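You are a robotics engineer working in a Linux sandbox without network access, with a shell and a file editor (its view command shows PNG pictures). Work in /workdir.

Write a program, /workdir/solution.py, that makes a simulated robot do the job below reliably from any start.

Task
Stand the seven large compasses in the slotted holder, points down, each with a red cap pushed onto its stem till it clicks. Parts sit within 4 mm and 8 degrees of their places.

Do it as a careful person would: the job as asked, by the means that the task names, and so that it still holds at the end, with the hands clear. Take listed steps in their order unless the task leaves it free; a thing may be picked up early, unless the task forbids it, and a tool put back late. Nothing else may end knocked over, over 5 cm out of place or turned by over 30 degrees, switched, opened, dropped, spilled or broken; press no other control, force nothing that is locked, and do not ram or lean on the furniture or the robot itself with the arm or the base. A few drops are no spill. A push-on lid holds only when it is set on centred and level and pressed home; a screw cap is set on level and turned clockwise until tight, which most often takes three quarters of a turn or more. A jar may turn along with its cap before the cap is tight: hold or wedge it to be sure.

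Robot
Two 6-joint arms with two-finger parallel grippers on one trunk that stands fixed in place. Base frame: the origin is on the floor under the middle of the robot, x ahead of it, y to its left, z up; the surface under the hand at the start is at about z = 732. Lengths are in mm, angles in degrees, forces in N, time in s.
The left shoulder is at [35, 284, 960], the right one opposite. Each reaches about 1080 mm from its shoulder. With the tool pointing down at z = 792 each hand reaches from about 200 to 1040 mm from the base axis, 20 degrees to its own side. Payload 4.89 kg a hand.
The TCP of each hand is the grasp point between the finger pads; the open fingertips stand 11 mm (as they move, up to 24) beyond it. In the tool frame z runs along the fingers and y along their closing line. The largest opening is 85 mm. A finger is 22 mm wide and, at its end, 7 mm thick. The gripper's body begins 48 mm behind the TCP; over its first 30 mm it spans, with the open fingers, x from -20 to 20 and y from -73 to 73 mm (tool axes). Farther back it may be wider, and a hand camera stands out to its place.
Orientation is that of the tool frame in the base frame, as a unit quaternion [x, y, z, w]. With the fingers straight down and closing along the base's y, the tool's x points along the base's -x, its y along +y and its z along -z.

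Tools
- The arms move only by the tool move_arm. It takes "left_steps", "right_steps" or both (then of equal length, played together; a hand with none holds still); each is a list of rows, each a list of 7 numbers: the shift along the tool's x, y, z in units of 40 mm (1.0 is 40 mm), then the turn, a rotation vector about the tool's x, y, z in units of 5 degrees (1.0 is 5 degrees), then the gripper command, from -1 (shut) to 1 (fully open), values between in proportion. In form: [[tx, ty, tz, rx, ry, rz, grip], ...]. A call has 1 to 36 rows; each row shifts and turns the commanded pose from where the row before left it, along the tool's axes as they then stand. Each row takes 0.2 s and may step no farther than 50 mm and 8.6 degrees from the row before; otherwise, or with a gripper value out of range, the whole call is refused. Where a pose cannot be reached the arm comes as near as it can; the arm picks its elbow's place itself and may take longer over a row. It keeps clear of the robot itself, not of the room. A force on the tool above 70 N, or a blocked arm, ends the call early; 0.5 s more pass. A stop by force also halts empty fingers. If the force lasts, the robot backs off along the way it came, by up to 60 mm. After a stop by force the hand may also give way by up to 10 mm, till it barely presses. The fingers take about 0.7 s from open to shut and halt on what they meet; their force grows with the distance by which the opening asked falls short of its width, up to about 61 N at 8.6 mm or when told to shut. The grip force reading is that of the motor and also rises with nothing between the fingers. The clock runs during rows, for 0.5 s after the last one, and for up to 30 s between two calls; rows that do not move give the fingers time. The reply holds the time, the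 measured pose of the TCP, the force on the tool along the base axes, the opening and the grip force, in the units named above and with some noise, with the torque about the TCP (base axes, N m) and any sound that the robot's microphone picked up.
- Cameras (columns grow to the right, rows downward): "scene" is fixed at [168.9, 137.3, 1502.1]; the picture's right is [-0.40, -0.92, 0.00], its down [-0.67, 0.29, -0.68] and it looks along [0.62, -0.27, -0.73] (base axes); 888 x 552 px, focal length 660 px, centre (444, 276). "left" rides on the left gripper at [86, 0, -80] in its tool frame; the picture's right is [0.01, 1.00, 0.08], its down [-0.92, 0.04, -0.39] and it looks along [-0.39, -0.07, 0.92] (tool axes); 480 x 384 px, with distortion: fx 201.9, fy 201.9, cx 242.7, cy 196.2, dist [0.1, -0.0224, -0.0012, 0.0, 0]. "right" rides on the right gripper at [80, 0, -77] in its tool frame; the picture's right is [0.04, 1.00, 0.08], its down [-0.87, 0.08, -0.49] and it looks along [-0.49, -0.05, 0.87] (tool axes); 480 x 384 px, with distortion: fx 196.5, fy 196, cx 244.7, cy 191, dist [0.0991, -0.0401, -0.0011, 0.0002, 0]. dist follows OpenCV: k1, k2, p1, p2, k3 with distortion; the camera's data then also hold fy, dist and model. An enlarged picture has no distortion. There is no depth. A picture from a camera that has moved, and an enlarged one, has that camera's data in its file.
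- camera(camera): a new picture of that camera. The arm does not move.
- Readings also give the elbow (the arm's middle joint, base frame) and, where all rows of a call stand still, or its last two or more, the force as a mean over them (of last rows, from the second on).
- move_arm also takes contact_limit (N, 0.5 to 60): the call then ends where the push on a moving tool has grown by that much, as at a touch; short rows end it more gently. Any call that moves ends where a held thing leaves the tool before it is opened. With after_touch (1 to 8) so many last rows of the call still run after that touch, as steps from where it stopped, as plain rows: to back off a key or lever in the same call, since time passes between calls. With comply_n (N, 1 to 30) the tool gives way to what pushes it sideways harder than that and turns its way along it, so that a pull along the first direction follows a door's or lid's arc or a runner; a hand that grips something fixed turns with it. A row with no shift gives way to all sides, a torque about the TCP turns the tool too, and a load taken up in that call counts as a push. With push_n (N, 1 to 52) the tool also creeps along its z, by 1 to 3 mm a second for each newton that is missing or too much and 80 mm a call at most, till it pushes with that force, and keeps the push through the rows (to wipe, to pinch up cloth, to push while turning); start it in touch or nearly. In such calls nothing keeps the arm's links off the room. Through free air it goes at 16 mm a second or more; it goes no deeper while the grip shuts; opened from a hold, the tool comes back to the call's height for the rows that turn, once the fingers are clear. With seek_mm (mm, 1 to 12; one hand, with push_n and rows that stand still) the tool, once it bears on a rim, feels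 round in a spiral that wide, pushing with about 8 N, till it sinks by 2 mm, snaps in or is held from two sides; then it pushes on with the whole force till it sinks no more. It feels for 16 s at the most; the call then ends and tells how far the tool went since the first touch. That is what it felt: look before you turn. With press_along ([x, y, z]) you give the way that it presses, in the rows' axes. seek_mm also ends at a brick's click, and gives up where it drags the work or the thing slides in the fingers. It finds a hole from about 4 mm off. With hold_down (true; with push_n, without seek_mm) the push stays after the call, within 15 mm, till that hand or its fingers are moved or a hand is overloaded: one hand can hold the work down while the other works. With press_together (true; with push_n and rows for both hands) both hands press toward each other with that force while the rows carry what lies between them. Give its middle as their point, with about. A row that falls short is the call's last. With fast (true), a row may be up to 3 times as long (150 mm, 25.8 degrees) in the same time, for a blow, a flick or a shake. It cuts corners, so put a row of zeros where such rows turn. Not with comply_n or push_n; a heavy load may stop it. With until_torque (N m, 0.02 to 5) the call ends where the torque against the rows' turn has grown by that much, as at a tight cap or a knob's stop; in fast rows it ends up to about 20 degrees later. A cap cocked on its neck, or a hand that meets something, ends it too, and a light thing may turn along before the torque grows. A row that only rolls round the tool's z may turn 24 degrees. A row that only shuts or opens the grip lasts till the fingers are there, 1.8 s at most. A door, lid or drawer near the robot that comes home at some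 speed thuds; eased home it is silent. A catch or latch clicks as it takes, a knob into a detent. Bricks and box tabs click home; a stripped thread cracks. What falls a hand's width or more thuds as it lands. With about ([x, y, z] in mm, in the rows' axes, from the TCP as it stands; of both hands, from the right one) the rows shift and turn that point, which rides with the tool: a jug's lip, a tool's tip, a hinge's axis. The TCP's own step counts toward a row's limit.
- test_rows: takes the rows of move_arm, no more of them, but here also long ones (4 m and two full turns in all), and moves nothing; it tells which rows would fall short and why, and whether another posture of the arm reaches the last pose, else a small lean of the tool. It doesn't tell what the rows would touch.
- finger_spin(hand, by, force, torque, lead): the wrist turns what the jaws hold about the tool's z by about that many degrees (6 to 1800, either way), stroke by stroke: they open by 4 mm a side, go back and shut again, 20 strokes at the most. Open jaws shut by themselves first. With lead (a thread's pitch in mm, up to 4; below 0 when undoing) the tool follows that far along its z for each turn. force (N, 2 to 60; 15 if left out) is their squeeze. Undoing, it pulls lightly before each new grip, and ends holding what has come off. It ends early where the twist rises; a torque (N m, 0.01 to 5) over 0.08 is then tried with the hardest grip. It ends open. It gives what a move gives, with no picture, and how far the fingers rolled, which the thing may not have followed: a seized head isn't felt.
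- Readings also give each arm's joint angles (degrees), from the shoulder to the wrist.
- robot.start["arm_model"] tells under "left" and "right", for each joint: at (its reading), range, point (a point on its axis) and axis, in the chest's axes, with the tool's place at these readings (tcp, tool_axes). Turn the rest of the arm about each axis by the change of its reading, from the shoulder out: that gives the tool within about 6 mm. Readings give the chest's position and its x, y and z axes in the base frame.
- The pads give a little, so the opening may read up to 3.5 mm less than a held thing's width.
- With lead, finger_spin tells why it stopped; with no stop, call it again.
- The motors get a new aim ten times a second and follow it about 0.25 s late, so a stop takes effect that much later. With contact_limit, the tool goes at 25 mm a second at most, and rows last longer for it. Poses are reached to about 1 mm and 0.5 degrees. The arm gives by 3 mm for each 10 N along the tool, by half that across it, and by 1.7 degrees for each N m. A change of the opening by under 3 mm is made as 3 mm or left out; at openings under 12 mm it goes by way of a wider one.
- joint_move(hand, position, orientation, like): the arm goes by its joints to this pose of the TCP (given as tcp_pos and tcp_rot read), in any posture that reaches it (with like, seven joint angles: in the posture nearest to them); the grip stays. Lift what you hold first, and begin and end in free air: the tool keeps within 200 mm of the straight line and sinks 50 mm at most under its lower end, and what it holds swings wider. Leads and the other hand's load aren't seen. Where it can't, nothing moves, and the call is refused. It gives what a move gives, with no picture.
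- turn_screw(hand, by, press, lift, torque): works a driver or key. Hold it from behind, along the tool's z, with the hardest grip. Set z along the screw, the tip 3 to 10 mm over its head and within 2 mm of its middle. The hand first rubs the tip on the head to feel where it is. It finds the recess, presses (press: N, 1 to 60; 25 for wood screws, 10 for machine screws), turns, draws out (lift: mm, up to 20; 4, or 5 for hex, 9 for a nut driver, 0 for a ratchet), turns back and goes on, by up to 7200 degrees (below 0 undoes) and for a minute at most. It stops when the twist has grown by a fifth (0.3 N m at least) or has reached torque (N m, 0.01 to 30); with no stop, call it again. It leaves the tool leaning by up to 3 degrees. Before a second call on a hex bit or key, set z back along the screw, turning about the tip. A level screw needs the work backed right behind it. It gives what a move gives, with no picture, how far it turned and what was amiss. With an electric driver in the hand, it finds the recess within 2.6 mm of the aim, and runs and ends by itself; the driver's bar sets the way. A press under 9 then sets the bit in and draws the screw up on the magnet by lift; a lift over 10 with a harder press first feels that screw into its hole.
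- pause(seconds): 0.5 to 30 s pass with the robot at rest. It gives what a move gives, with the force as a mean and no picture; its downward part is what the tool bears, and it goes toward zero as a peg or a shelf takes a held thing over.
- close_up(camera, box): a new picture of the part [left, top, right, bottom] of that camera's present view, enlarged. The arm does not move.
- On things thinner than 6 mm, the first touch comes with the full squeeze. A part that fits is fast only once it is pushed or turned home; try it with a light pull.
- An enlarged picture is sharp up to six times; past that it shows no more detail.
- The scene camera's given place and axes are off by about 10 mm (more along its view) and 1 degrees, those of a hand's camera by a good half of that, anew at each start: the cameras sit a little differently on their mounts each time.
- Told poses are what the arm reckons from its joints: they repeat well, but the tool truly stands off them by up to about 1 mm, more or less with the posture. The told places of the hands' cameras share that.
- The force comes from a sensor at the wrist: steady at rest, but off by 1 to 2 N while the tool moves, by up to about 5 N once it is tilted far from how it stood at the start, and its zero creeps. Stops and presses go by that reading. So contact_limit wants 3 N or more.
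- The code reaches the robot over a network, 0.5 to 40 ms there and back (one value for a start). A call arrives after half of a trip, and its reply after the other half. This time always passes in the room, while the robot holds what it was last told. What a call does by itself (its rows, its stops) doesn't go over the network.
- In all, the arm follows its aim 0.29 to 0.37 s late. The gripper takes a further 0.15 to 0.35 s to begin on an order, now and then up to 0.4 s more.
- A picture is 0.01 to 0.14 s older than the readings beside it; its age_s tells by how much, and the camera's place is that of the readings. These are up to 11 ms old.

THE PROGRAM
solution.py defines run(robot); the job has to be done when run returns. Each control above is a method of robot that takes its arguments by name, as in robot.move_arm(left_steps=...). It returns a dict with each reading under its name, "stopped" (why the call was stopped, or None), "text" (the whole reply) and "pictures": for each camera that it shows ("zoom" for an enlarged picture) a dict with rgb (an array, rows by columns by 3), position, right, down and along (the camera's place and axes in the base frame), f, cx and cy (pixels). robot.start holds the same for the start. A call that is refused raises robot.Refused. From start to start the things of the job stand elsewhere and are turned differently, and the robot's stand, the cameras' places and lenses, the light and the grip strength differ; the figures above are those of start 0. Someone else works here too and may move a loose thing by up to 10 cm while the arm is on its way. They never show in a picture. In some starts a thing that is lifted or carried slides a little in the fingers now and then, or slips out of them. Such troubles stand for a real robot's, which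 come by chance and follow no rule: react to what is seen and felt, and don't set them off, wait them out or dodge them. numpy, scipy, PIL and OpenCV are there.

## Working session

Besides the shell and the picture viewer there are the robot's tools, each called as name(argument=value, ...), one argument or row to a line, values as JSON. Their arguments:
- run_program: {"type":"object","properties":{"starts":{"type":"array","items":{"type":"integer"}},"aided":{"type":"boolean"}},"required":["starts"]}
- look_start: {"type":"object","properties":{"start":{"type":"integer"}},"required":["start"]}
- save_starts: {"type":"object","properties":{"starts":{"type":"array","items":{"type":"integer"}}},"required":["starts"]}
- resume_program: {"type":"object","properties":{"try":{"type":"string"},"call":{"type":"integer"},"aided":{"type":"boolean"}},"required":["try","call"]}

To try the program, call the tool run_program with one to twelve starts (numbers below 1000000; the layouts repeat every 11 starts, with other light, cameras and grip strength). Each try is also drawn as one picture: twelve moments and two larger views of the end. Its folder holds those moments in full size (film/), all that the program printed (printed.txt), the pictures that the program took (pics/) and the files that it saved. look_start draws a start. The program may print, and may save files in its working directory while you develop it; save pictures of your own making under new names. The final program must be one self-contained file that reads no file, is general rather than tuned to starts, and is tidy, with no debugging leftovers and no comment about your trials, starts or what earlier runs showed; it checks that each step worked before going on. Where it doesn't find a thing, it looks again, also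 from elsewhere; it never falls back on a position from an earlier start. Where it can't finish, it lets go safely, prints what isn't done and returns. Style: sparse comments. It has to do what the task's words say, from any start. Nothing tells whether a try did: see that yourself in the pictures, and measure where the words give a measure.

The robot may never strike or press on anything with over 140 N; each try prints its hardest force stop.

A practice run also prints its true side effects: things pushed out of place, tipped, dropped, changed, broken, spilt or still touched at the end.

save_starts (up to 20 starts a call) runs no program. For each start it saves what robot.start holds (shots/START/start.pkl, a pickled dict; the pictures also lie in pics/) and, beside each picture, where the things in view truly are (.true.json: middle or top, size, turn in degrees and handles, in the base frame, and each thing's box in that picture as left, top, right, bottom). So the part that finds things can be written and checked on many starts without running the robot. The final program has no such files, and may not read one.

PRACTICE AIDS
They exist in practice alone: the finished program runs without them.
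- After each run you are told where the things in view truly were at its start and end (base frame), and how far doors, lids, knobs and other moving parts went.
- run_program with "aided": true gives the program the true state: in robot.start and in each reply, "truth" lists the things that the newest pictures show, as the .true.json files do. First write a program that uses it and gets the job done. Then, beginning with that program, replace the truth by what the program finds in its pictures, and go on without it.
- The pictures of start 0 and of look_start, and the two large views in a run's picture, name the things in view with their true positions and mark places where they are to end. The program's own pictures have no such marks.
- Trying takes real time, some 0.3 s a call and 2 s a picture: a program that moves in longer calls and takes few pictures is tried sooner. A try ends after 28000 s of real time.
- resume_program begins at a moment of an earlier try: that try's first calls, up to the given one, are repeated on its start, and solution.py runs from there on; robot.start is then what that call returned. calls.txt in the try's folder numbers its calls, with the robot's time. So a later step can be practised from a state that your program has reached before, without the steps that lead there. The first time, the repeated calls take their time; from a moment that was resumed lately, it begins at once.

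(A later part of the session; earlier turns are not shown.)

```bash
cd /workdir && cat src/d_arm.py src/e_plan.py
```

```text
# ---------------------------------------------------------------- the robot

class Eye(Camera):
    """A camera that takes pictures; arm is the arm it rides on, if any."""

    def __init__(self, robot, name, arm=None):
        super().__init__(name)
        self.robot, self.arm = robot, arm
        self.first = View(self, robot.start["pictures"][name])
        self.bracket = inv(arm.pose) @ self.first.told if arm else None

    def preview(self, tool=None):
        """The view's geometry, now or with the tool at that pose."""
        view = copy.copy(self.first)
        if self.arm:
            view.told = (self.arm.pose if tool is None else tool) @ self.bracket
        return view

    def _view(self, picture):
        view = View(self, picture)
        view.tool = view.told @ inv(self.bracket) if self.arm else None
        return view

    def wide(self):
        return self._view(self.robot.camera(camera=self.name)["pictures"][self.name])

    def zoom(self, points, margin=4.0):
        """An enlarged picture that holds these points and that many millimetres around them."""
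        view = self.preview()
        points = np.reshape(points, (-1, 3))
        uv = view.project(points)
        extent = np.ptp(uv, axis=0) + 2 * margin * view.scale(points).max()
        half = view.size * np.clip((extent / view.size).max(), 1 / 6, 1) / 2
        middle = np.clip((uv.min(0) + uv.max(0)) / 2, half, view.size - half)
        box = [int(round(v)) for v in (*(middle - half), *(middle + half))]
        return self._view(self.robot.close_up(camera=self.name, box=box)["pictures"]["zoom"])


class Arm:
    def __init__(self, robot, name, readings):
        self.robot, self.name, self.readings = robot, name, readings
        self.chain = Chain(robot.start["arm_model"][name], robot.start["chest position"])
        self.eye = Eye(robot, name, self)
        self.opening, self.load = OPEN, None
        self.home = frame([430, 0.72 * self.chain.base[1], TABLE_GUESS + 390], -UP, -EX)
        self.home_joints = self.chain.solve(self.home)

    def _read(self, key):
        return np.array(self.readings[f"{self.name}_{key}"], float)

    @property
    def pose(self):
        return pose(Rotation.from_quat(self._read("tcp_rot")).as_matrix(), self._read("tcp_pos"))

    @property
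    def joints(self):
        return np.delete(self._read("joint angles"), 2)

    @property
    def width(self):
        return float(self._read("grip_width"))

    @property
    def force(self):
        return self._read("wrist_force")

    @property
    def span(self):
        return round(max(self.width, 0))

    def balls(self, q=None):
        q = self.joints if q is None else q
        hand = [*hand_balls(self.span)] + ([] if self.load is None else [self.load])
        return np.vstack([self.chain.balls(q), place_balls(self.chain.forward(q), np.vstack(hand))])

    def screens(self, eye, tool=None, opening=None):
        """Tests for what the arm hides from that eye, now or with its tool at that pose."""
        q, tool = (self.joints, self.pose) if tool is None else (self.chain.solve(tool), tool)
        opening = self.span if opening is None else opening
        balls = np.vstack([self.chain.balls(q), place_balls(tool, hand_balls(opening)[1])]) * [1, 1, 1, 0.92]
        balls = balls[norm(balls[:, :3] - eye) > balls[:, 3] + 12]
        return [functools.partial(balls_hide, balls), Boxes(finger_boxes(tool, opening)).hide]

    def aims(self, place, target):
        """Tool poses, with their joint angles, that put the camera at place with target in its picture; handiest first."""
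        z = unit(target - place)
        level, back = frame(place, z, np.cross(UP + 0.01 * EX, z)), inv(self.eye.bracket @ self.eye.mount)
        found, now = [], self.joints
        for roll, (tip, pan) in itertools.product(range(0, 360, 30), ((-14, 0), (-30, 0), (-16, 28), (-16, -28))):
            T = level @ turn(UP, roll) @ turn(EX, tip) @ turn(EY, pan) @ back
            q = self.chain.solve(T)
            if q is not None and T[2, 2] < 0.1:
                found.append((norm(q - now) + abs(pan) + abs(tip) - 3 * min(self.chain.slack(q), 20), T, q))
        return [(T, q) for _, T, q in sorted(found, key=lambda f: f[0])]

    def _play(self, steps, **options):
        grip = 2 * self.opening / OPEN - 1
        rows = [[float(x) for x in (*(v[:3] / 40), *(v[3:] / 5), grip)] for v in steps]
        reply = self.robot.move_arm(**{f"{self.name}_steps": rows}, **options)
        self.readings.update(reply)
        return reply

    def follow(self, poses, **options):
        for i in range(0, len(poses), 36):
            part = [self.pose] + poses[i:i + 36]
            reply = self._play([untwist(inv(a) @ b) for a, b in zip(part, part[1:])], **options)
            if reply["stopped"]:
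                break
        return reply

    def line(self, goal, mm=20.0, degrees=5.0, **options):
        return self.follow(straight(self.pose, goal, mm, degrees) + [goal], **options)

    def sweep(self, way, goal):
        """Follow joint waypoints to the pose goal."""
        poses = [self.pose]
        for a, b in zip(way, way[1:]):
            for q in np.linspace(a, b, int(np.abs((b - a) * JOINT_REACH).sum() / 4) + 2)[1:]:
                T = self.chain.forward(q)
                step = untwist(inv(poses[-1]) @ T)
                if norm(step[:3]) > 28 or norm(step[3:]) > 6.3:
                    poses.append(T)
        return self.follow(poses[1:] + [goal, goal])

    def shift(self, by, mm=20.0, **options):
        return self.line(moved(self.pose, by), mm, **options)

    def jaws(self, opening):
        self.opening = opening
        return self._play(np.zeros((2, 6)))


# ---------------------------------------------------------------- things and grasps

@dataclasses.dataclass(frozen=True, eq=False)
class Kind:
    name: str
    tone: str
    shape: list  # what shows by its tone
    solid: list
    balls: np.ndarray
    top: float  # z of the upper end in its own frame
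    width: float  # between the fingers
    hover: float  # height of its origin over the seat before it goes in
    rest: float  # the same once it is home


COMPASSES = Kind("compass", "blue", HEAD, HEAD + LEGS,
                 np.vstack([row_of_balls((0, 0, -30), (0, 0, -54), 11, 3), row_of_balls((0, 0, -70), (0, 0, -149), 6, 9)]),
                 top=0.0, width=2 * STEM_RADIUS, hover=COMPASS_LENGTH - HEAD_LENGTH + 12, rest=0.0)
CAPS = Kind("cap", "red", CAP, CAP, row_of_balls((0, 0, -6), (0, 0, 6), CAP_RADIUS, 3),
            top=CAP_LENGTH / 2, width=2 * CAP_RADIUS, hover=CAP_LENGTH / 2 + 10, rest=-7.0)


@dataclasses.dataclass(eq=False)
class Thing:
    kind: Kind
    pose: np.ndarray
    views: list = dataclasses.field(default_factory=list)
    mouth: float = 0.0  # how sure it is that a cap's mouth is toward -z

    @property
    def middle(self):
        return apply(self.pose, self.kind.shape[-1][1].mean(0))

    @property
    def ends(self):
        return apply(self.pose, [(0, 0, self.kind.top), (0, 0, self.kind.solid[-1][1][:, 2].min())])


@dataclasses.dataclass(eq=False)
class Grasp:
    arm: Arm
    tool: np.ndarray
    inward: np.ndarray  # the way along which the fingers come down round the thing
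    depth: float  # how far they then reach past its axis
    opening: int
    style: tuple  # lean, roll and swivel
    cost: float
    crowded: np.ndarray  # slots whose compasses would be in the way

    @property
    def ready(self):
        return moved(self.tool, -14 * self.inward - 30 * self.tool[:3, 2])


def lying(kind, middle, yaw, pitch=0.0, roll=0.0):
    """A pose with the kind's middle at that point and its axis along yaw and pitch."""
    return frame(middle, heading(yaw, pitch), heading(yaw + 90)) @ turn(UP, roll) @ pose(p=-kind.shape[-1][1].mean(0))


def upright(T):
    """The nearest pose to T whose z axis points up."""
    axis = np.cross(T[:3, 2], UP)
    return pose(turn(unit(axis), angle(T[:3, 2], UP))[:3, :3] @ T[:3, :3], T[:3, 3])


def gripped(hold):
    """A cap's pose in the tool, squared up with the pads: its x axis along their closing line."""
    return frame(hold[:3, 3], hold[:3, 2] * [1, 0, 1], EY)


class Relief:
    """A height map, a cell to the millimetre, of what lies round the upper end of a thing."""

    REACH = 60

    def __init__(self, thing, others, table):
        n = 2 * self.REACH + 1
        self.corner = thing.ends[0, :2] - self.REACH
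        self.height = np.zeros((n, n), np.float32)
        x, y = np.meshgrid(*(self.corner[:, None] + np.arange(n)))
        wood, bare, pegs = np.zeros((3, n, n), bool)
        for view in thing.views:
            grid = np.stack([x, y, np.full(x.shape, table + BOARD_HEIGHT)], -1)
            uv = view.project(grid)
            shown = view.sees(grid) & ~view.hidden(grid.reshape(-1, 3)).reshape(n, n)
            shown &= ~ndimage.binary_dilation((sample(view.tones["red"], uv) > 0.09) | (sample(view.tones["blue"], uv) > 0.07))
            timber = shown & (sample(view.tones["wood"], uv) > 0.075)
            wood, bare = wood | timber, bare | (shown & ~timber)
            if thing.kind is CAPS:
                grey = shown & ~timber
                specks = ndimage.binary_opening(grey, np.ones((2, 2)))
                specks &= ~ndimage.binary_propagation(ndimage.binary_opening(grey, np.ones((7, 7))), mask=grey)
                pegs |= specks & (ndimage.uniform_filter(timber * 1.0, 11) > 0.3)
        board = ndimage.binary_closing(ndimage.binary_opening(wood & ~bare, np.ones((3, 3))), np.ones((7, 7)))
        self.height[board] = BOARD_HEIGHT
        self.height[pegs] = PEG_HEIGHT
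        for other in others:
            for _, corners in other.kind.solid:
                points = apply(other.pose, corners)
                mask = np.zeros((n, n), np.uint8)
                cv2.fillConvexPoly(mask, np.int32(np.round(points[hull(points[:, :2]), :2] - self.corner)), 1)
                self.height = np.maximum(self.height, mask * np.float32(points[:, 2].max() - table))
        self.height = cv2.dilate(self.height, np.ones((3, 3))) + table

    def clearance(self, points):
        i, j = np.int32(np.clip(np.round(points[..., :2] - self.corner), 0, 2 * self.REACH)).T
        return (points[..., 2] - self.height[j, i].T).min(-1)


@functools.lru_cache(None)
def finger_skin(opening, width):
    """Points on the ends of the fingers all along their way from that opening to that width."""
    tip = fingertip(opening)
    rim = [(s * (7 + 4 * np.sin(a)), tip - 4 + 4 * np.cos(a)) for s in (-1, 1) for a in np.radians([0, 30, 60, 90])]
    rim += [(x, tip) for x in (-3.5, 0, 3.5)] + [(s * 11, tip - back) for s in (-1, 1) for back in (8, 12, 17, 24, 32)]
    points = [(x, s * y, z) for x, z in rim for s in (-1, 1) for y in np.arange(opening / 2 + 7.5, width / 2, -2.3)]
    points += [(x, s * (opening / 2 + out), tip - back) for x in (-7, 0, 7) for s in (-1, 1)
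               for out, back in ((10.5, 5), (14, 9), (14, 16), (14, 25))]
    return np.array(points)


def grasp_pose(thing, style, opening):
    """The tool's pose with the fingers just level with the thing's axis, and the way in.

    The hand leans toward the upper end, rolls about the thing's axis and swivels about the way in.
    A swivel of None is the grasp for fitting the thing, which keeps to its upper end.
    """
    lean, roll, swivel = style
    axis = thing.pose[:3, 2]
    down = -UP if abs(axis[2]) < 0.95 else EX
    if swivel is None or thing.kind is COMPASSES:
        at, corner = thing.kind.top - np.clip(0.3 * (lean - 20), -6, 6), -7
        if lean < 0:
            at, corner = thing.kind.top - 10, 7
    else:
        at, corner = 0, -7 * np.sign(lean)
    base = frame(apply(thing.pose, [0, 0, at]), down - axis * (axis @ down), -axis) @ turn(EX, roll)
    if swivel:
        base = frame(base[:3, 3], -UP, -axis + 0.01 * EX) @ turn(UP, swivel)
    return base @ turn(EY, lean) @ pose(p=[-corner, 0, 4 - fingertip(opening)]) @ turn(EY, -lean) @ pose(
        p=[0, 0, -4]) @ turn(EY, lean), base[:3, 2]


class Planner:
    def __init__(self, room, arms):
        self.room, self.arms = room, arms

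    def rate(self, arm, poses, opening, load=None, low=False):
        """The cost of working at these poses and the slots that have to be empty for it; None if it can't be done."""
        cost, crowded = 0.0, np.zeros(COUNT, bool)
        joints = [arm.chain.solve(T) for T in poses]
        if any(q is None for q in joints) or np.ptp(joints, axis=0).max() > 60:
            return None
        for q in joints:
            gap, pegs = self.room.gaps(arm, q, opening, load, low)
            if gap < 1:
                return None
            crowded |= pegs < 3
            cost = max(cost, max(0, 1 - gap / 25) * 3 + max(0, 1 - arm.chain.slack(q) / 18) * 5)
        return cost, crowded

    def grasps(self, thing, relief, styles, arms=None):
        kind, found = thing.kind, []
        depths = np.arange(8.0, 0.4, -0.5)
        for style in styles:
            lean, roll, swivel = style
            across = np.radians(swivel or 0)
            width = round(kind.width * abs(np.cos(across)) + CAP_LENGTH * abs(np.sin(across)))
            spare, least = (0.4, 2.5 if swivel is None else 1.0) if kind is CAPS else (1.2, 3.0)
            choices = []
            for opening in (width + 11, max(width + 6, 13)):
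                level, inward = grasp_pose(thing, style, opening)
                skin = apply(level, finger_skin(opening, width))
                free = depths[relief.clearance(skin + depths[:, None, None] * inward) >= spare]
                if len(free) and free[0] >= least:
                    choices.append((max(0, 6 - free[0]) + (opening < width + 11) * 0.8, free[0], opening, level))
            if not choices:
                continue
            cost, depth, opening, level = min(choices, key=lambda c: c[0])
            cost += abs(lean - (38 if swivel is None else 0)) / 10 + abs(roll) / 12 + 3 * abs(np.sin(2 * across))
            for arm in arms or self.arms:
                grasp = Grasp(arm, moved(level, depth * inward), inward, depth, opening, style, cost, None)
                rating = self.rate(arm, [grasp.tool, grasp.ready], opening, low=True)
                if rating and not (rating[1] & self.room.filled).any():
                    grasp.cost, grasp.crowded = cost + rating[0], rating[1]
                    found.append(grasp)
        return sorted(found, key=lambda g: g.cost)

    def seatings(self, arm, kind, hold, slot, step=12):
        """Ways to fit a thing that sits in the tool as hold, the best first: cost, crowded slots, its pose when home."""
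        found = []
        for yaw in (0, 180) if kind is COMPASSES else range(0, 360, step):
            home = self.room.seat(slot) @ turn(UP, yaw) @ pose(p=[0, 0, kind.rest])
            tool = home @ inv(hold)
            toward = -unit(flat(tool[:3, 2])) @ self.room.holder[:3, 1]
            if toward < 0.2 and tool[2, 2] > -0.9:
                continue
            rating = self.rate(arm, [tool, moved(tool, (kind.hover - kind.rest + 6) * UP)], 20)
            if rating:
                rating[1][slot] = False
                if not (rating[1] & self.room.filled).any():
                    found.append((rating[0] + 1 - toward, rating[1], home))
        return sorted(found, key=lambda f: f[0])

    def assign(self, things, options, slots):
        """The grasp and slot for the first thing that leave the others, taken in order, the best choices."""
        seatings = {}

        def seating(i, grasp, slot):
            thing = things[i]
            hold = inv(grasp.tool) @ thing.pose
            key = (grasp.arm, grasp.style, slot, i == 0)
            if key not in seatings:
                seatings[key] = self.seatings(grasp.arm, thing.kind, hold, slot, 24)[:1]
            return seatings[key]

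        def bits(mask):
            return frozenset(np.flatnonzero(mask))

        table = {(i, slot): sorted(((g.cost + s[0], bits(g.crowded | s[1]), g) for g in options[i][:24]
                                    for s in seating(i, g, slot)), key=lambda row: row[0])
                 for i in range(len(things)) for slot in slots}

        @functools.lru_cache(None)
        def best(i, used):
            if i == len(things) or len(used) == len(slots):
                return 0, None, None
            choices = [(30 + best(i + 1, used)[0], None, None)] if i else [(1e9, None, None)]
            for slot in set(slots) - used:
                for cost, crowded, grasp in table[i, slot]:
                    if not crowded & used:
                        choices.append((cost + best(i + 1, used | {slot})[0], grasp, slot))
                        break
            return min(choices, key=lambda c: c[0])

        return best(0, frozenset())[1:]
```

```bash
cd /workdir && cat src/f_job.py
```

```text
# ---------------------------------------------------------------- the job

class Setback(Exception):
    """A step did not work out; the job looks again and goes on from what it finds."""


class Job:
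    def __init__(self, robot):
        self.robot = robot
        readings = dict(robot.start)
        self.arms = [Arm(robot, name, readings) for name in ("right", "left")]
        self.scene = Eye(robot, "scene")
        self.eyes = [self.scene] + [arm.eye for arm in self.arms]
        self.room = Room()
        self.planner = Planner(self.room, self.arms)
        self.capped = np.zeros(COUNT, bool)
        self.things = []
        self.overview = []

    # ---- moving

    def other(self, arm):
        return self.arms[arm is self.arms[0]]

    def checked(self, arm, reply):
        if arm.load is not None and arm.width < 2.5:
            raise Setback("the thing left the fingers")
        if reply["stopped"]:
            raise Setback(reply["stopped"])
        return reply

    def reach(self, arm, goal):
        """Go to the pose if there is a clear way; tells if there was."""
        way = self.room.route(arm, goal, self.other(arm).balls())
        if way is None:
            return False
        self.checked(arm, arm.sweep(way, goal))
        off = untwist(inv(arm.pose) @ goal)
        if norm(off[:3]) > 6 or norm(off[3:]) > 3:
            raise Setback("the arm fell short")
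        return True

    def travel(self, arm, goal):
        other = self.other(arm)
        if not (self.reach(arm, goal) or self.reach(other, other.home) and self.reach(arm, goal)):
            raise Setback("no clear way")

    def vantage(self, arm, places, target, sights=None, screens=(), avoid=None):
        """Take the camera to the first of the places that it can reach and that has a clear sight; tells if it did."""
        other = self.other(arm)
        avoid = other.balls() if avoid is None else np.vstack([avoid, other.balls()])
        sights = np.reshape(target if sights is None else sights, (-1, 3))
        for place in places:
            if norm(place - arm.chain.base) > 1150 or any(s(place, sights).any() for s in (self.room.scenery.hide, *screens)):
                continue
            for T, q in arm.aims(place, target)[:5]:
                if self.room.gap(arm, q, arm.span) > TRAVEL_GAP and ball_gap(arm.balls(q), avoid) > 50:
                    if self.reach(arm, T):
                        return True
        return False

    # ---- looking

    def screens(self, eye):
        return [self.room.scenery.hide] + [s for arm in self.arms for s in arm.screens(eye)]

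    def wide(self, eye):
        view = eye.wide()
        view.screens = self.screens(view.eye)
        return view

    def close_ups(self, points, margin, eyes=None, sights=None):
        """Enlarged pictures of the points from those cameras that now have a good part of the sights in view."""
        views = []
        sights = np.reshape(points if sights is None else sights, (-1, 3))
        for eye in eyes or self.eyes:
            preview = eye.preview()
            preview.screens = self.screens(preview.eye)
            if np.mean(preview.sees(sights, 6) & ~preview.hidden(sights)) > 0.4 and preview.scale(sights[0]) > 0.25:
                views.append(eye.zoom(points, margin))
                views[-1].screens = preview.screens
        return views

    def tour(self, arm, stops):
        views = []
        for place, target, yaw in stops:
            z = unit(target - place)
            T = frame(place, z, np.cross(heading(yaw), z)) @ turn(EX, -12) @ inv(arm.eye.bracket)
            if self.reach(arm, T):
                views.append(self.wide(arm.eye))
        self.travel(arm, arm.home)
        return views + [self.wide(arm.eye)]

    def look_round(self, attempt=0):
        """Wide pictures from all cameras; each attempt takes them from other places."""
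        random = np.random.default_rng(attempt)
        views = []
        for arm in self.arms:
            side = np.array([1, np.sign(arm.chain.base[1]), 1])
            ground = self.room.table * UP
            views += self.tour(arm, [(side * place + ground + min(attempt, 1) * random.uniform(-60, 60, 3) * [1, 1, 0.3],
                                      side * [*target, 0] + ground, side[1] * yaw) for place, target, yaw in TOUR])
        return views + [self.wide(self.scene)]

    def get_bearings(self):
        for arm in self.arms:
            self.checked(arm, arm.shift(max(0, arm.home[2, 3] - arm.pose[2, 3]) * UP))
        self.travel(self.arms[1], self.arms[1].home)
        views = []
        for attempt in range(3):
            views += self.look_round(attempt)
            for eye in self.eyes:
                balance(eye, [v for v in views if v.camera is eye], TABLE_GUESS)
            table, tracks = calibrate(views, TABLE_GUESS)
            if table is None:
                continue
            score, holder = find_holder(views, table)
            log("cal", table, len(tracks), score, [untwist(e.mount) for e in self.eyes])
            if score < 0.02:
                continue
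            front = np.mean([t[0][2] for _, t in tracks], 0) - holder[:3, 3]
            holder = holder @ turn(UP, 180 * (front @ holder[:3, 1] < 0))
            leaflet = find_leaflet(views, holder)
            self.room.furnish(holder, leaflet)
            holder = self.measure_holder()
            if holder is not None:
                self.room.furnish(holder, leaflet)
                for view in views:
                    view.screens[0] = self.room.scenery.hide
                self.overview = views
                log("holder", holder[:3, 3], holder[:3, 0], holder[2, 3] - table)
                return True
            self.room.__init__()
        return False

    def measure_holder(self):
        holder = self.room.holder
        slots = apply(holder, np.outer(SLOT_X, EX) + UP)
        views = [v for half in (slots[:3], slots[-3:]) for v in self.close_ups(half, 16, [self.scene])]
        for half in (slots[:3], slots[-3:]):
            arm = min(self.arms, key=lambda a: norm(half[1] - a.chain.base))
            places = [half[1] + holder[:3, :3] @ heading(90 + a, 55) * 230 for a in (0, 30, -30, 60, -60)]
            if self.vantage(arm, places, half[1]):
                views += self.close_ups(half, 16, [arm.eye])
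        for view in views:
            view.screens = view.screens[1:]
        for reach in (5, 2):
            holder, shares = fit(SLOTS, holder, views, [5, 5, 5, 0.01, 0.01, 2], reach)
        log("holder fit", shares, [v.shift for v in views])
        return holder if np.sum(shares > 0.6) >= 2 else None

    def guesses(self, kind, middle, tilted=False):
        yaws = range(0, 360 if kind is COMPASSES or tilted else 180, 15 if tilted or kind is CAPS else 6)
        pitches = (-60, -30, -12, 12, 30, 60, 85) if kind is COMPASSES else (25, 55, 90)
        rolls = (0, 45, 90, 135) if kind is COMPASSES else (0,)
        return [lying(kind, middle, *angles) for angles in itertools.product(yaws, *((pitches, rolls) if tilted else ()))]

    def settle(self, kind, T, views, tilt):
        """Fit a loose thing; gives its pose, or None if the pictures don't bear it out."""
        for view in views:
            view.shift = np.zeros(3)
        if kind is COMPASSES:
            T, shares = fit_compass(T, views, [4, 4, 4, tilt, 5, 2 * tilt])
        else:
            T, shares = fit(CAP, T, views, [4, 4, 4, tilt, 15, 0.01])
        shares = shares[~np.isnan(shares)]
        log("  settle", kind.name, T[:3, 3], T[:3, 2], shares)
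        return (T, shares.mean()) if len(shares) and shares.mean() > 0.55 else (None, 0)

    def take_stock(self, kind, views):
        """Find the loose things of that kind: patches on which the wide views agree, then close-ups of each."""
        self.things = [t for t in self.things if t.kind is not kind]
        for point in agreed_spots(views, kind.tone, self.room):
            known = [t for t in self.things if t.kind is kind]
            if any(norm(t.middle - point) < (20 if kind is COMPASSES else 8) for t in known):
                continue
            self.things.append(Thing(kind, lying(kind, point, 0)))
            if not self.identify(self.things[-1], point):
                self.things.pop()
        log("stock", kind.name, [t.middle.round() for t in self.things if t.kind is kind])

    def identify(self, thing, point):
        kind = thing.kind
        margin, radius = (75, 14) if kind is COMPASSES else (25, 8)
        sights = point + 4 * UP
        views = self.close_ups(point, margin, sights=sights)
        for arm in sorted(self.arms, key=lambda a: norm(point - a.chain.base)) * 2:
            if len(views) >= 2 and max(angle(views[0].eye - point, v.eye - point) for v in views) > 20:
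                break
            places = [point + heading(a, e) * 260 for e in (65, 45) for a in range(0, 360, 45)]
            places = [p for p in places if all(angle(p - point, v.eye - point) > 25 for v in views)]
            if self.vantage(arm, sorted(places, key=lambda p: norm(p - arm.pose[:3, 3])), point, sights):
                views += self.close_ups(point, margin, [arm.eye], sights)
        taken = [t.pose for t in self.things if t.kind is kind and t is not thing]
        best = 0
        for tilted in (False, True) if views else ():
            T, scores = locate(kind.shape, self.guesses(kind, point, tilted), views, radius, [15, 15, 8], taken)
            T, share = self.settle(kind, T, views, 12 if tilted else 0.5) if scores.max() > 0.5 else (None, 0)
            if share > best + 0.05:
                thing.pose, thing.views, best = T, views, share
            if best > 0.75:
                break
        return best > 0 and all(norm(t.middle - thing.middle) > 7 for t in self.things if t is not thing and t.kind is kind)

    def refresh(self, thing):
        """Look at the thing again with all cameras; a Setback if it is no longer about where it was."""
        kind = thing.kind
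        sights = np.array([thing.ends[0], thing.middle]) + 5 * UP
        views = self.close_ups([thing.ends[0], 2 * thing.middle - thing.ends[0]], 18, sights=sights)
        taken = [t.pose for t in self.things if t.kind is kind and t is not thing]
        T, scores = locate(kind.shape, [thing.pose], views, 5, [5, 5, 2], taken) if views else (None, np.zeros(1))
        T = self.settle(kind, T, views, 0.5)[0] if scores.max() > 0.5 else None
        if T is None:
            raise Setback(f"the {kind.name} is no longer where it was")
        thing.pose, thing.views = T, views

    def posts(self, arm, sights):
        """Tool poses, each with its camera's place and the arm's spheres, from which the sights can be watched."""
        target, view = sights.mean(0), arm.eye.preview()
        found = [(arm.pose, view.eye, arm.balls())] if view.sees(sights, 50).all() else []
        for a, e, distance in itertools.product(range(0, 181, 15), (10, 22, 36), (230, 320, 440)):
            place = target + self.room.holder[:3, :3] @ heading(a, e) * distance
            if norm(place - arm.chain.base) < 1150:
                for T, q in arm.aims(place, target)[:4]:
                    if self.room.gap(arm, q, arm.span) > TRAVEL_GAP:
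                        found.append((T, place, arm.balls(q)))
                        break
        return found

    def bring(self, arm, kind, hold, slot):
        """Carry the thing to just over its place, with the free hand's camera watching from the side.

        Gives the thing's pose when it is home.
        """
        watcher, top = self.other(arm), self.room.seat(slot)[:3, 3]
        sights = top + np.outer((-HEAD_LENGTH + 1, -20, 60) if kind is COMPASSES else (-16, -2, 12), UP)
        if watcher.opening < OPEN:
            watcher.jaws(OPEN)
        posts, plans = self.posts(watcher, sights), []
        for cost, _, home in self.planner.seatings(arm, kind, hold, slot):
            tool = home @ inv(hold)
            near = moved(tool, (kind.hover - kind.rest) * UP)
            swept = np.vstack([arm.balls(arm.chain.solve(moved(tool, z * UP))) for z in (0, kind.hover - kind.rest)])
            screens = arm.screens(np.zeros(3), near, round(kind.width)) + [self.room.standing(slot).hide]
            lines = [unit(top - arm.eye.preview(near).eye) * (2 if kind is CAPS else 0.3)]
            scene = self.scene.preview().eye
            if not any(s(scene, sights).any() for s in screens):
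                lines.append(0.5 * unit(top - scene))
            plans.append((cost + min(uncertainty(lines), 50), home, None))
            for T, place, balls in posts:
                if not any(s(place, sights).any() for s in screens) and ball_gap(balls, swept) > 50:
                    line = unit(top - place) * 250 * norm(flat(top - place)) / norm(top - place) ** 2
                    plans.append((cost + uncertainty([*lines, line]) + (norm(T[:3, 3] - watcher.pose[:3, 3]) > 1), home, T))
        if not plans:
            raise Setback("the place can't be reached with this hold")
        plans.sort(key=lambda plan: plan[0])
        home = plans[0][1]
        self.travel(arm, moved(home, (kind.hover - kind.rest) * UP) @ inv(hold))
        for cost, _, T in [plan for plan in plans if plan[1] is home][:8]:
            if T is None or norm(T[:3, 3] - watcher.pose[:3, 3]) < 1 or self.reach(watcher, T):
                break
        log("bring", cost, plans[0][0], len(posts), len(plans), watcher.eye.preview().eye - top, arm.pose[:3, 2])
        return home

    # ---- handling

    def relief(self, thing):
        return Relief(thing, [t for t in self.things if t is not thing], self.room.table)

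    def take(self, thing, grasp):
        """Pick the thing up; gives its pose in the tool frame."""
        arm, kind = grasp.arm, thing.kind
        arm.jaws(grasp.opening)
        self.travel(arm, grasp.ready)
        self.refresh(thing)
        again = self.planner.grasps(thing, self.relief(thing), [grasp.style], [arm])
        if not again:
            raise Setback("no room for the fingers")
        grasp = again[0]
        if grasp.opening != arm.opening:
            arm.jaws(grasp.opening)
        own = [v.shift for v in thing.views if v.camera is arm.eye]
        offset = -own[0] if own else np.zeros(3)
        tool = moved(grasp.tool, offset)
        above = moved(tool, -(grasp.depth + 9) * grasp.inward)
        self.checked(arm, arm.line(above, 10))
        feel = 2.0 if kind is CAPS and grasp.depth < 6 else 0.0
        near = moved(tool, -3 * grasp.inward)
        reply = arm.follow(straight(above, near, 2, 2) + straight(near, moved(tool, feel * grasp.inward), 0.7, 2), contact_limit=3.5)
        depth = grasp.depth + (arm.pose[:3, 3] - tool[:3, 3]) @ grasp.inward
        log("take", kind.name, arm.name, grasp.style, grasp.opening, "depth", grasp.depth, depth, bool(reply["stopped"]), arm.force)
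        if reply["stopped"]:
            if depth < min(grasp.depth - 2.2, 2.0):
                raise Setback("the fingers met something")
            arm.shift(-0.7 * grasp.inward)
        arm.jaws(0)
        hold = inv(moved(arm.pose, -offset)) @ thing.pose
        hold[1, 3] = 0
        low, high = (kind.width - 2.2, kind.width + 1.6) if not grasp.style[2] else (6, 24)
        log("  width", arm.width, arm.force)
        if not low < arm.width < high:
            arm.jaws(grasp.opening)
            raise Setback(f"the fingers shut on {arm.width:.1f} mm")
        arm.load = place_balls(hold, kind.balls)
        self.things.remove(thing)
        lifted = moved(arm.pose, 14 * UP)
        self.checked(arm, arm.follow(straight(arm.pose, lifted, 5, 5) + straight(lifted, moved(lifted, -30 * tool[:3, 2]), 15, 5)))
        return hold

    def release(self, arm, width):
        arm.load = None
        arm.jaws(round(width) + 12)
        arm.shift(-22 * arm.pose[:3, 2] + 12 * UP, 10)

    def glance(self, arm, kind, hold):
        """How the thing sits in the fingers now, as the hand's own camera shows it."""
        T = arm.pose @ hold
        points = apply(T, [(0, 0, kind.top), (0, 0, kind.shape[-1][1][:, 2].min())])
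        view = arm.eye.zoom(points, 16)
        view.screens, view.slack = self.screens(view.eye), 0.3
        pivot = pose(p=[-3, 0, 20])
        guesses = [view.tool @ pivot @ turn(EY, a) @ inv(pivot) @ hold for a in (0, 8, -8, 16, -16, 25, -25)]
        T, scores = locate(kind.shape, guesses[:1], [view], 8, [4, 4, 4])
        T, shares = fit(kind.shape, T, [view], [1, 1, 4, 4, 4, 4 if kind is COMPASSES else 0.01])
        log("  glance", scores, shares, untwist(inv(view.tool @ hold) @ T))
        return hold

    def sight_compass(self, arm, hold, slot):
        """The pose of the held compass over its slot, from all cameras, each checked against the slots it sees."""
        T = arm.pose @ hold
        mouth = apply(self.room.holder, [SLOT_X[slot], 0, 1])
        line = apply(T, np.outer([-20, -50, -90, -140], UP))
        views = self.close_ups([*line, mouth], 14, [e for e in self.eyes if e is not arm.eye])
        for view in views:
            if fit(SLOTS, self.room.holder, [view], [0.01] * 6)[1][0] > 0.5:
                view.slack = 0.05
            else:
                view.shift = np.zeros(3)
        views += self.close_ups(line, 14, [arm.eye], line[:2])
        T, scores = locate(HEAD[1:], [T], views, 6, [3, 3, 3])
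        T, shares = fit_compass(T, views, [3, 3, 3, 5, 5, 5])
        log("  sight", [v.camera.name[0] + str(v.slack) for v in views], scores, shares, untwist(inv(arm.pose @ hold) @ T), [v.shift for v in views])
        if np.sum(shares > 0.5) < min(2, len(views)):
            raise Setback("the compass does not show clearly")
        return T

    def stand(self, arm, hold, slot):
        """Put the held compass into the slot."""
        hold = self.glance(arm, COMPASSES, hold)
        home = self.bring(arm, COMPASSES, hold, slot)
        hover = moved(home, COMPASSES.hover * UP)
        for _ in range(4):
            T = self.sight_compass(arm, hold, slot)
            hold = inv(arm.pose) @ T
            off = inv(hover) @ T
            tip = apply(off, [0, 0, -145])
            log("  off", tip[:2], untwist(off))
            if norm(tip[:2]) < 1.5 and norm(untwist(off)[3:]) < 1.5:
                break
            self.checked(arm, arm.line(hover @ inv(hold), 5, 2))

        def at(height):
            return moved(home, height * UP) @ inv(hold)

        entry = COMPASS_LENGTH - HEAD_LENGTH
        self.checked(arm, arm.line(at(entry + 3), 5, 2))
        reply = arm.follow(straight(at(entry + 3), at(entry - 25), 1.2, 2), contact_limit=3.5)
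        log("  entry", (arm.pose @ hold)[2, 3] - home[2, 3] - entry, bool(reply["stopped"]), arm.force)
        reply = arm.follow(straight(arm.pose, at(5), 4, 2) + straight(at(5), at(-2), 0.8, 2), contact_limit=3.5)
        log("  down", (arm.pose @ hold)[2, 3] - home[2, 3], bool(reply["stopped"]), arm.force)
        self.release(arm, COMPASSES.width)
        self.room.filled[slot] = True
        views = self.close_ups(apply(home, [(0, 0, 0), (0, 0, -61)]), 10)
        T, shares = fit(HEAD, home, views, [3, 3, 3, 5, 5, 8])
        log("  stands", untwist(inv(home) @ T), shares)

    def next_compass(self):
        things = [t for t in self.things if t.kind is COMPASSES]
        things.sort(key=lambda t: apply(inv(self.room.holder), t.middle)[1])
        styles = [(lean, roll, None) for lean in (12, 20, 28, 38, 48) for roll in range(-36, 37, 9)]
        options = [self.planner.grasps(t, self.relief(t), styles) for t in things]
        slots = list(np.flatnonzero(~self.room.filled))
        for _ in things:
            grasp, slot = self.planner.assign(things, options, slots)
            if grasp:
                return things[0], grasp, slot
            things, options = things[1:] + things[:1], options[1:] + options[:1]
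        raise Setback("no compass can be taken")

    def one_compass(self):
        thing, grasp, slot = self.next_compass()
        log("PLAN", thing.middle, grasp.arm.name, grasp.style, grasp.cost, "slot", slot)
        self.stand(grasp.arm, self.take(thing, grasp), slot)

    # ---- caps

    def read_mouth(self, cap):
        """Turn the cap's pose so that its mouth is toward -z, if its last pictures tell which end is open."""
        for view in cap.views:
            T, (share,) = fit(CAP, cap.pose, [view], [1, 1, 1, 1, 1, 0.01], 1.5)
            end, facing, hole = mouth_evidence(T, view)
            if share > 0.7 and (hole > 0.25 and facing > 0.3 or hole < 0.06 and facing > 0.55):
                cap.mouth -= end * (2 if hole > 0.25 else -1)
        if cap.mouth < 0:
            cap.pose, cap.mouth = cap.pose @ turn(EX, 180), -cap.mouth
        return cap.mouth > 0

    def find_mouth(self, cap):
        """Look into the cap's ends from ever other places till it is clear which of them is open."""
        tried = []
        for arm in sorted(self.arms, key=lambda a: norm(cap.middle - a.chain.base)) * 2:
            if cap.mouth or self.read_mouth(cap):
                return
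            ways = [heading(a, e) for a in range(0, 360, 15) for e in (35, 45, 55, 75)]
            ways = [w for w in ways if abs(w @ cap.pose[:3, 2]) > 0.5 and all(angle(w, t) > 25 for t in tried)]
            places = [cap.middle + w * d for w in ways for d in (200, 270, 340)]
            eye = arm.eye.preview().eye
            places.sort(key=lambda p: norm(p - eye) + norm(p - cap.middle) - 2500 * min(0.75, abs(unit(p - cap.middle) @ cap.pose[:3, 2])))
            if self.vantage(arm, places, cap.middle, cap.ends + 2 * UP):
                tried.append(arm.eye.preview().eye - cap.middle)
                self.refresh(cap)
        if not self.read_mouth(cap):
            raise Setback("a cap's open end can't be seen")

    def sight_cap(self, arm, hold, slot):
        """The pose of the held cap over its stem, from cameras that are each first set on that stem."""
        hold, stem = gripped(hold), self.room.seat(slot)
        T = arm.pose @ hold
        sights = [*apply(stem, np.outer([-14, -3], UP)), apply(T, -CAP_LENGTH / 2 * UP)]
        views = self.close_ups([apply(stem, -34 * UP), apply(T, 5 * UP)], 10, sights=sights)
        found = [anchor(TOP, stem, view, 6) for view in views]
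        stem, heads = fit(HEAD, stem, views, [0.01, 0.01, 0.01, 1, 1, 4], 1.5)
        stem, stems = fit(HEAD[:2], stem, views, [0.01] * 6, 0.7)
        views = [v for v, share in zip(views, stems) if share > 0.5]
        own = next(v for v in views if v.camera is arm.eye)
        for view in views:
            view.slack = 0.02
        T, scores = locate(CAP, [T], views, 6, [4, 4, 4])
        hold = inv(own.tool) @ T
        hold[1, 3] = pads_middle(own, arm.span) + own.shift @ own.tool[:3, 1]
        T, shares = fit(CAP, own.tool @ hold, views, [0.01, 3, 3, 6, 0.01, 0.01])
        log("  sight", [v.camera.name[0] for v in views], found, heads, stems, scores, shares, untwist(inv(arm.pose @ hold) @ T), "stem", untwist(inv(self.room.seat(slot)) @ stem)[3:], pads_middle(own, arm.span), [v.shift for v in views])
        keep(views, [(HEAD, stem), (CAP, T)])
        return T, stem

    def next_cap(self):
        caps = [t for t in self.things if t.kind is CAPS]
        styles = [(lean, roll, None) for lean in (0, 12, 25, 38, 48) for roll in range(-36, 37, 12)]
        slots = list(np.flatnonzero(self.room.filled & ~self.capped))
        options = {cap: self.planner.grasps(cap, self.relief(cap), styles) for cap in caps}
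        log("options", [(c.middle.round(), len(o), o and o[0].cost) for c, o in options.items()])
        caps = sorted((c for c in caps if options[c]), key=lambda c: options[c][0].cost)
        for _ in caps:
            grasp, slot = self.planner.assign(caps, [options[c] for c in caps], slots)
            if grasp:
                return caps[0], grasp, slot
            caps = caps[1:] + caps[:1]
        raise Setback("no cap can be taken")
```

```bash
cd /workdir && cat dev/log.py dev/lib.py dev/mont.py dev/exp3.py dev/exp5.py dev/exp6.py; cat /tmp/lf.py; ls runs; cat shots/0/pics/*scene.true.json | head -120
```

```text
import time, pickle, traceback
np.set_printoptions(precision=2,suppress=True,linewidth=250)
_N=[0,0,time.time(),0]
def _f(x):
    if isinstance(x,(float,np.floating)): return '%.2f'%x
    if isinstance(x,(list,tuple)): return '['+' '.join(_f(y) for y in x)+']'
    if isinstance(x,np.ndarray): return _f(x.tolist())
    return str(x)
def log(*a):
    with open('log.txt','a') as f: print('c%d p%d %ds'%(_N[0],_N[1],_N[3]),*[_f(x) for x in a],file=f)
class Spy:
    def __init__(s,robot): s._r=robot; s.start=robot.start; s.Refused=robot.Refused
    def __getattr__(s,k):
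        def call(**kw):
            r=getattr(s._r,k)(**kw); _N[0]+=1
            _N[1]+= 2 if k=='move_arm' and 0 else 1
            _N[3]=r.get('time_s',_N[3])
            extra=[l for l in r['text'].split('\n') if not l.startswith(('left','right','chest','time','taken')) and 'times; it has' not in l and 'as much as was asked' not in l]
            if extra: log('   TEXT',extra)
            return r
        return call
_K=[0]
def keep(views,items):
    from PIL import Image
    ims=[]
    for v in views:
        im=np.clip(v.rgb*1.3,0,255).astype(np.uint8)
        for shape,T in items:
            p,n,t=outline(shape,T,v)
            for x,y in np.round(v.project(apply(T,p))).astype(int): im[y,x]=(0,255,0)
        if im.shape[0]!=384:
            im=im[84:468,204:684] if v.f[0]>3500 else cv2.resize(im,(618,384),interpolation=cv2.INTER_AREA)[:,69:549]
        ims.append(im)
    if ims: Image.fromarray(np.hstack(ims)).save('k%04d.jpg'%_N[0],quality=90)
def restore(robot,shot,fn):
    now=dict(robot.start); robot=Spy(robot)
    robot.start=pickle.load(open(f'/workdir/shots/{shot}/start.pkl','rb'))
    job=Job(robot); job.arms[0].readings.update(now)
    ms,holder=pickle.load(open(fn,'rb'))[:2]
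    for e,(m,w) in zip(job.eyes,ms): e.mount,e.white=m,w
    job.room.furnish(holder,find_leaflet([],holder))
    for a in job.arms: a.opening=0 if a.width<11 else min(a.width,85)
    return job
import glob,json,os,sys,time,pickle
from PIL import Image
for f in sorted(glob.glob('/workdir/src/*.py')): exec(compile(open(f).read(),f,'exec'))
np.set_printoptions(precision=2,suppress=True,linewidth=170)
def loadpic(f):
    d=json.load(open(f[:-4]+'.json')); d['rgb']=np.array(Image.open(f).convert('RGB')); return d
def log(*a): print(*a)
def montage(ims,cols,out='/tmp/m.png'):
    w=max(i.shape[1] for i in ims);h=max(i.shape[0] for i in ims)
    M=np.zeros((h*((len(ims)+cols-1)//cols),w*cols,3),np.uint8)
    for k,i in enumerate(ims): M[(k//cols)*h:(k//cols)*h+i.shape[0],(k%cols)*w:(k%cols)*w+i.shape[1]]=i
    Image.fromarray(M).save(out)
def ortho(v,o,a,b,ra,rb,s,g=5,gain=1):
    A,B=np.meshgrid(np.arange(ra[0],ra[1],1/s),np.arange(rb[0],rb[1],1/s))
    im=np.clip(sample(v.rgb,v.project(o+A[...,None]*a+B[...,None]*b))*float(gain),0,255).astype(np.uint8)
    for x in range(int(np.ceil(ra[0]/g))*g,int(ra[1]),g):
        for y in range(int(np.ceil(rb[0]/g))*g,int(rb[1]),g):
            cv2.drawMarker(im,(int(round((x-ra[0])*s)),int(round((y-rb[0])*s))),(255,0,255) if y else (255,255,0),cv2.MARKER_CROSS,4)
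        if x%(2*g)==0: cv2.putText(im,str(x),(int((x-ra[0])*s)-8,10),0,0.35,(255,255,0))
    return im
def cams_of(tag):
    ms,table,H=pickle.load(open(f'/workdir/dev/cal{tag}.pkl','rb')); cs=[]
    for n,(m,w) in zip(('left','right','scene'),ms):
        c=Camera(n);c.mount=m;c.white=w;cs.append(c)
    return (*cs,table,H)
def tri(obs):
    A=np.zeros((3,3));b=np.zeros(3)
    for v,uv in obs:
        d=v.rays(uv);M=np.eye(3)-np.outer(d,d);A+=M;b+=M@v.eye
    return np.linalg.solve(A,b)
def overlay(v,items,gain=1.3):
    im=np.clip(v.rgb*float(gain),0,255).astype(np.uint8)
    for shape,T in items:
        p,n,t=outline(shape,T,v)
        for x,y in np.round(v.project(apply(T,p))).astype(int): im[y,x]=(0,255,0)
    return im
def cal_of(fn):
    ms,H=pickle.load(open(fn,'rb'))[:2]; cs={}
    for n,(m,w) in zip(('scene','right','left'),ms):
        c=Camera(n);c.mount=m;c.white=w;cs[n]=c
    return cs,H
def bracket_of(shot,name):
    st=pickle.load(open(f'/workdir/shots/{shot}/start.pkl','rb'))
    return inv(pose(Rotation.from_quat(st[name+'_tcp_rot']).as_matrix(),st[name+'_tcp_pos']))@View(Camera(name),st['pictures'][name]).told
def bearings(run,n=11):
    fn=f'/tmp/bear_{run}.pkl'
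    cs={k:Camera(k) for k in('scene','left','right')}
    fs=[f for f in sorted(glob.glob(f'/workdir/runs/{run}/pics/*.png')) if 'zoom' not in f and '/000_' not in f][:n]
    views=[View(cs[f[:-4].split('_')[-1]],loadpic(f)) for f in fs]
    for c in cs.values(): balance(c,[v for v in views if v.camera is c],732)
    table,tracks=calibrate(views,732); H=find_holder(views,table)[1]
    front=np.mean([t[0][2] for _,t in tracks],0)-H[:3,3]; H=H@turn(UP,180*(front@H[:3,1]<0))
    return views,table,H
import sys, numpy as np
from PIL import Image, ImageDraw
import os
cols=int(sys.argv[1]); fs=sys.argv[2:]
sc=float(os.environ.get('S',1))
ims=[Image.open(f).convert('RGB') for f in fs]
ims=[i.resize((int(i.width*sc),int(i.height*sc)),Image.LANCZOS) for i in ims]
w=max(i.width for i in ims);h=max(i.height for i in ims)
rows=(len(ims)+cols-1)//cols
M=Image.new('RGB',(w*cols,h*rows))
for k,i in enumerate(ims):
    ImageDraw.Draw(i).text((2,2),os.path.basename(fs[k])[:-4],fill=(255,255,0))
    M.paste(i,((k%cols)*w,(k//cols)*h))
M.save(os.environ.get('O','/tmp/m.png'))
def run(robot):
    job=Job(Spy(robot))
    try:
        job.get_bearings()
        job.take_stock(COMPASSES,job.overview)
        job.take_stock(CAPS,job.overview)
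        for i in range(7): job.one_compass()
    except Exception: log(traceback.format_exc())
    pickle.dump(([(e.mount,e.white) for e in job.eyes],job.room.holder),open('cal.pkl','wb'))
    log('real',time.time()-_N[2])
def run(robot):
    job=restore(robot,0,'/workdir/runs/008_start0/cal.pkl')
    job.room.filled[:]=True; job.room.litter=18
    try:
        job.travel(job.arms[1],job.arms[1].home)
        job.take_stock(CAPS,job.look_round())
        for c in job.things: job.find_mouth(c); log('mouth',c.middle,c.pose[:3,2],c.mouth)
        thing,grasp,slot=job.next_cap()
        arm=grasp.arm
        hold=inv(grasp.tool)@thing.pose
        cost,_,home=job.planner.seating(arm,CAPS,hold,slot)
        log("PLAN", thing.middle, grasp.arm.name, grasp.style, grasp.cost, cost, "slot", slot)
        job.post_watcher(arm,CAPS,home@inv(hold),home,[grasp.tool])
        hold=job.take(thing,grasp)
        job.glance(arm,CAPS,hold)
        job.travel(arm,moved(home,(CAPS.hover-CAPS.rest)*UP)@inv(hold))
        for i in range(6):
            T,stem=job.sight_cap(arm,hold,slot); hold=inv(arm.pose)@T
            log('off',apply(inv(stem),apply(T,-10.5*UP)),angle(T[:3,2],UP))
            goal=pose(upright(T)[:3,:3],stem[:3,3]+13*UP)@inv(hold)
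            if i<5: arm.line(goal,4,2); log('   miss',untwist(inv(goal)@arm.pose))
        pickle.dump((arm.name,hold,slot),open('hold.pkl','wb'))
        log('HOVER')
        p0=arm.pose; f0=np.array(job.robot.pause(seconds=1)[arm.name+'_wrist_force'])
        for k in range(1,40):
            r=arm.follow([moved(p0,-k*.8*UP)]*4)
            log(k*.8,arm.pose[:3,3]-p0[:3,3],arm.force-f0,arm.width)
            if k%5==0: job.sight_cap(arm,hold,slot)
            if norm(arm.force-f0)>30: break
        job.sight_cap(arm,hold,slot)
    except Exception: log(traceback.format_exc())
    log('real',time.time()-_N[2])
def run(robot):
    job=restore(robot,0,'/workdir/runs/008_start0/cal.pkl')
    job.room.filled[:]=True; job.room.litter=18
    name,hold,slot=pickle.load(open('/workdir/runs/010_start0/hold.pkl','rb')); arm=job.arms[0]
    top=job.room.seat(slot)[:3,3]; H=job.room.holder
    mouth=lambda: apply(arm.pose@hold,-10.5*UP)
    u=-H[:3,1]; v=np.cross(UP,u); B=np.array([u,v,UP])
    try:
      tests=[(1.2,0),(0.2,0),(-.5,0),(2.2,0),(3,0),(1.2,.8),(1.2,-.8),(1.2,1.5),(1.2,-1.5),(2.2,1),(.3,1),(1.2,0)]
      for n,(e0,d) in enumerate(tests):
        hold=inv(arm.pose)@job.sight_cap(arm,hold,slot)[0]
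        R0=upright(arm.pose@hold)[:3,:3]
        def at(e,z,th): return pose(turn(v,th)[:3,:3]@R0,top+e*u+z*UP+d*v*th/14)@pose(p=[0,0,10.5])@inv(hold)
        def pic(): keep(job.close_ups([top-10*UP,top+14*UP],10,[arm.eye,job.arms[1].eye],top-25*UP),[])
        arm.line(at(e0,2,14),4,4); f0=arm.force; s0=B@(mouth()-top)
        keys=[at(e0,2,14),at(e0,-2,14),at(-8,-2.5,14),at(-5,-3,5),at(0,-4,0)]
        r=arm.follow([T for a,b in zip(keys,keys[1:]) for T in straight(a,b,1,1.5)]+keys[-1:])
        log('TRY',e0,d,s0,'end',B@(mouth()-top),B@(arm.force-f0),apply(hold,-10.5*UP))
        if n<len(tests)-1: arm.shift(9*UP,3); arm.line(at(0,10,0),4)
      p0=arm.pose
      for k in range(32):
            r=arm._play([np.r_[-p0[2,:3]*1,0,0,0],np.zeros(6)])
            log(k,B@(mouth()-top),B@(arm.force-f0),arm.width)
            if k%5==2: pic()
            if norm(arm.force-f0)>40: break
      pic()
      arm.jaws(22); pic()
    except Exception: log(traceback.format_exc())
    log('real',time.time()-_N[2])
exec(open('/workdir/dev/lib.py').read())
def find_leaflet(views, holder, lean=35):
    step = 4.0
    u, d, h = np.arange(-480, 481, step), np.arange(0, 220, step), np.arange(20, 280, step)
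    foot = holder @ pose(p=[0, 0, -HOLDER_HEIGHT])
    slope = turn(EX, lean)[:3, 2]
    grid = apply(foot, u[:, None, None, None] * EX - d[:, None, None] * EY + h[:, None] * slope)
    total, squares, count = np.zeros((3, *grid.shape[:-1]))
    for view in views:
        size = view.scale(grid.mean((0, 1, 2)))
        if size > 2: continue
        light = view.tones["light"]
        marks = np.tanh(12 * (cv2.GaussianBlur(light, (0, 0), 2 * size) - cv2.GaussianBlur(light, (0, 0), 5 * size)))
        seen = view.sees(grid)
        values = sample(marks, view.project(grid)) * seen
        total, squares, count = total + values, squares + values ** 2, count + seen
    return ((total ** 2 - squares) / np.maximum(count * (count - 1), 6)).mean(-1)
ims=[]
for s in sys.argv[1:]:
    views,table,H=bearings('009_start'+s); t=time.time()
    for lean in (30,35):
        A=find_leaflet(views,H,lean); print(s,H[:3,3],H[:3,0],A.max(),time.time()-t)
        ims.append(cv2.resize(np.dstack([np.uint8(np.clip(A.T*900,0,255))]*3),None,fx=3,fy=3,interpolation=0))
montage(ims,2)
002_start2
003_start0
004_start1
004_start10
004_start2
004_start3
005_start0
006_start0
007_start0
008_start0
009_start0
009_start1
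009_start2
009_start4
010_start0
011_start0
012_start0
013_start0
014_start0
015_start0
016_start0
017_start0
018_start0
019_start0
{"time_s": 0.0, "things": [{"name": "large compass", "centre": [988.0, -44.0, 750.0], "size": [22.0, 12.0, 155.0], "yaw": 174.0, "tilt": 90, "foot_top_z": [744.0, 756.0], "box": [302, 203, 391, 223]}, {"name": "large compass", "centre": [948.0, -63.0, 750.0], "size": [22.0, 12.0, 155.0], "yaw": -7.0, "tilt": 90, "foot_top_z": [744.0, 756.0], "box": [320, 214, 409, 237]}, {"name": "large compass", "centre": [888.0, -60.0, 750.0], "size": [22.0, 12.0, 155.0], "yaw": -171.0, "tilt": 90, "foot_top_z": [744.0, 756.0], "box": [331, 230, 416, 268]}, {"name": "large compass", "centre": [851.0, -52.0, 750.0], "size": [22.0, 12.0, 155.0], "yaw": 178.0, "tilt": 90, "foot_top_z": [744.0, 756.0], "box": [330, 251, 424, 279]}, {"name": "large compass", "centre": [818.0, -48.0, 750.0], "size": [22.0, 12.0, 155.0], "yaw": -11.0, "tilt": 90, "foot_top_z": [744.0, 756.0], "box": [334, 269, 432, 292]}, {"name": "large compass", "centre": [773.0, -36.0, 750.0], "size": [22.0, 12.0, 155.0], "yaw": 173.0, "tilt": 90, "foot_top_z": [744.0, 756.0], "box": [334, 291, 436, 315]}, {"name": "large compass", "centre": [726.0, -48.0, 750.0], "size": [22.0, 12.0, 155.0], "yaw": 177.0, "tilt": 90, "foot_top_z": [744.0, 756.0], "box": [353, 307, 454, 338]}, {"name": "red cap", "centre": [659.0, -26.0, 736.0], "size": [9.0, 9.0, 21.0], "yaw": 152.0, "tilt": 90, "foot_top_z": [732.0, 741.0], "box": [404, 361, 412, 377]}, {"name": "red cap", "centre": [776.0, -215.0, 736.0], "size": [9.0, 9.0, 21.0], "yaw": 75.0, "tilt": 90, "foot_top_z": [732.0, 741.0], "box": [485, 270, 498, 277]}, {"name": "red cap", "centre": [449.0, -103.0, 736.0], "size": [9.0, 9.0, 21.0], "yaw": -83.0,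 "tilt": 90, "foot_top_z": [732.0, 741.0], "box": [519, 471, 537, 485]}, {"name": "red cap", "centre": [575.0, -223.0, 736.0], "size": [9.0, 9.0, 21.0], "yaw": 111.0, "tilt": 90, "foot_top_z": [732.0, 741.0], "box": [554, 361, 567, 374]}, {"name": "red cap", "centre": [755.0, -254.0, 742.0], "size": [9.0, 9.0, 21.0], "yaw": -48.0, "tilt": 90, "foot_top_z": [736.0, 748.0], "box": [513, 269, 527, 277]}, {"name": "red cap", "centre": [513.0, -122.0, 742.0], "size": [9.0, 9.0, 21.0], "yaw": 51.0, "tilt": 90, "foot_top_z": [738.0, 747.0], "box": [509, 422, 526, 432]}, {"name": "red cap", "centre": [431.0, -282.0, 736.0], "size": [9.0, 9.0, 21.0], "yaw": 93.0, "tilt": 90, "foot_top_z": [732.0, 741.0], "box": [648, 431, 665, 443]}, {"name": "leaflet", "centre": [752.0, -470.0, 855.0], "size": [390.0, 179.0, 246.0], "yaw": -174.0, "tilt": 0, "foot_top_z": [732.0, 978.0], "box": [525, 45, 809, 342]}, {"name": "peg board", "centre": [579.0, -106.0, 737.0], "size": [170.0, 95.0, 11.0], "yaw": 167.0, "tilt": 0, "foot_top_z": [732.0, 743.0], "box": [439, 339, 535, 458]}]}
```

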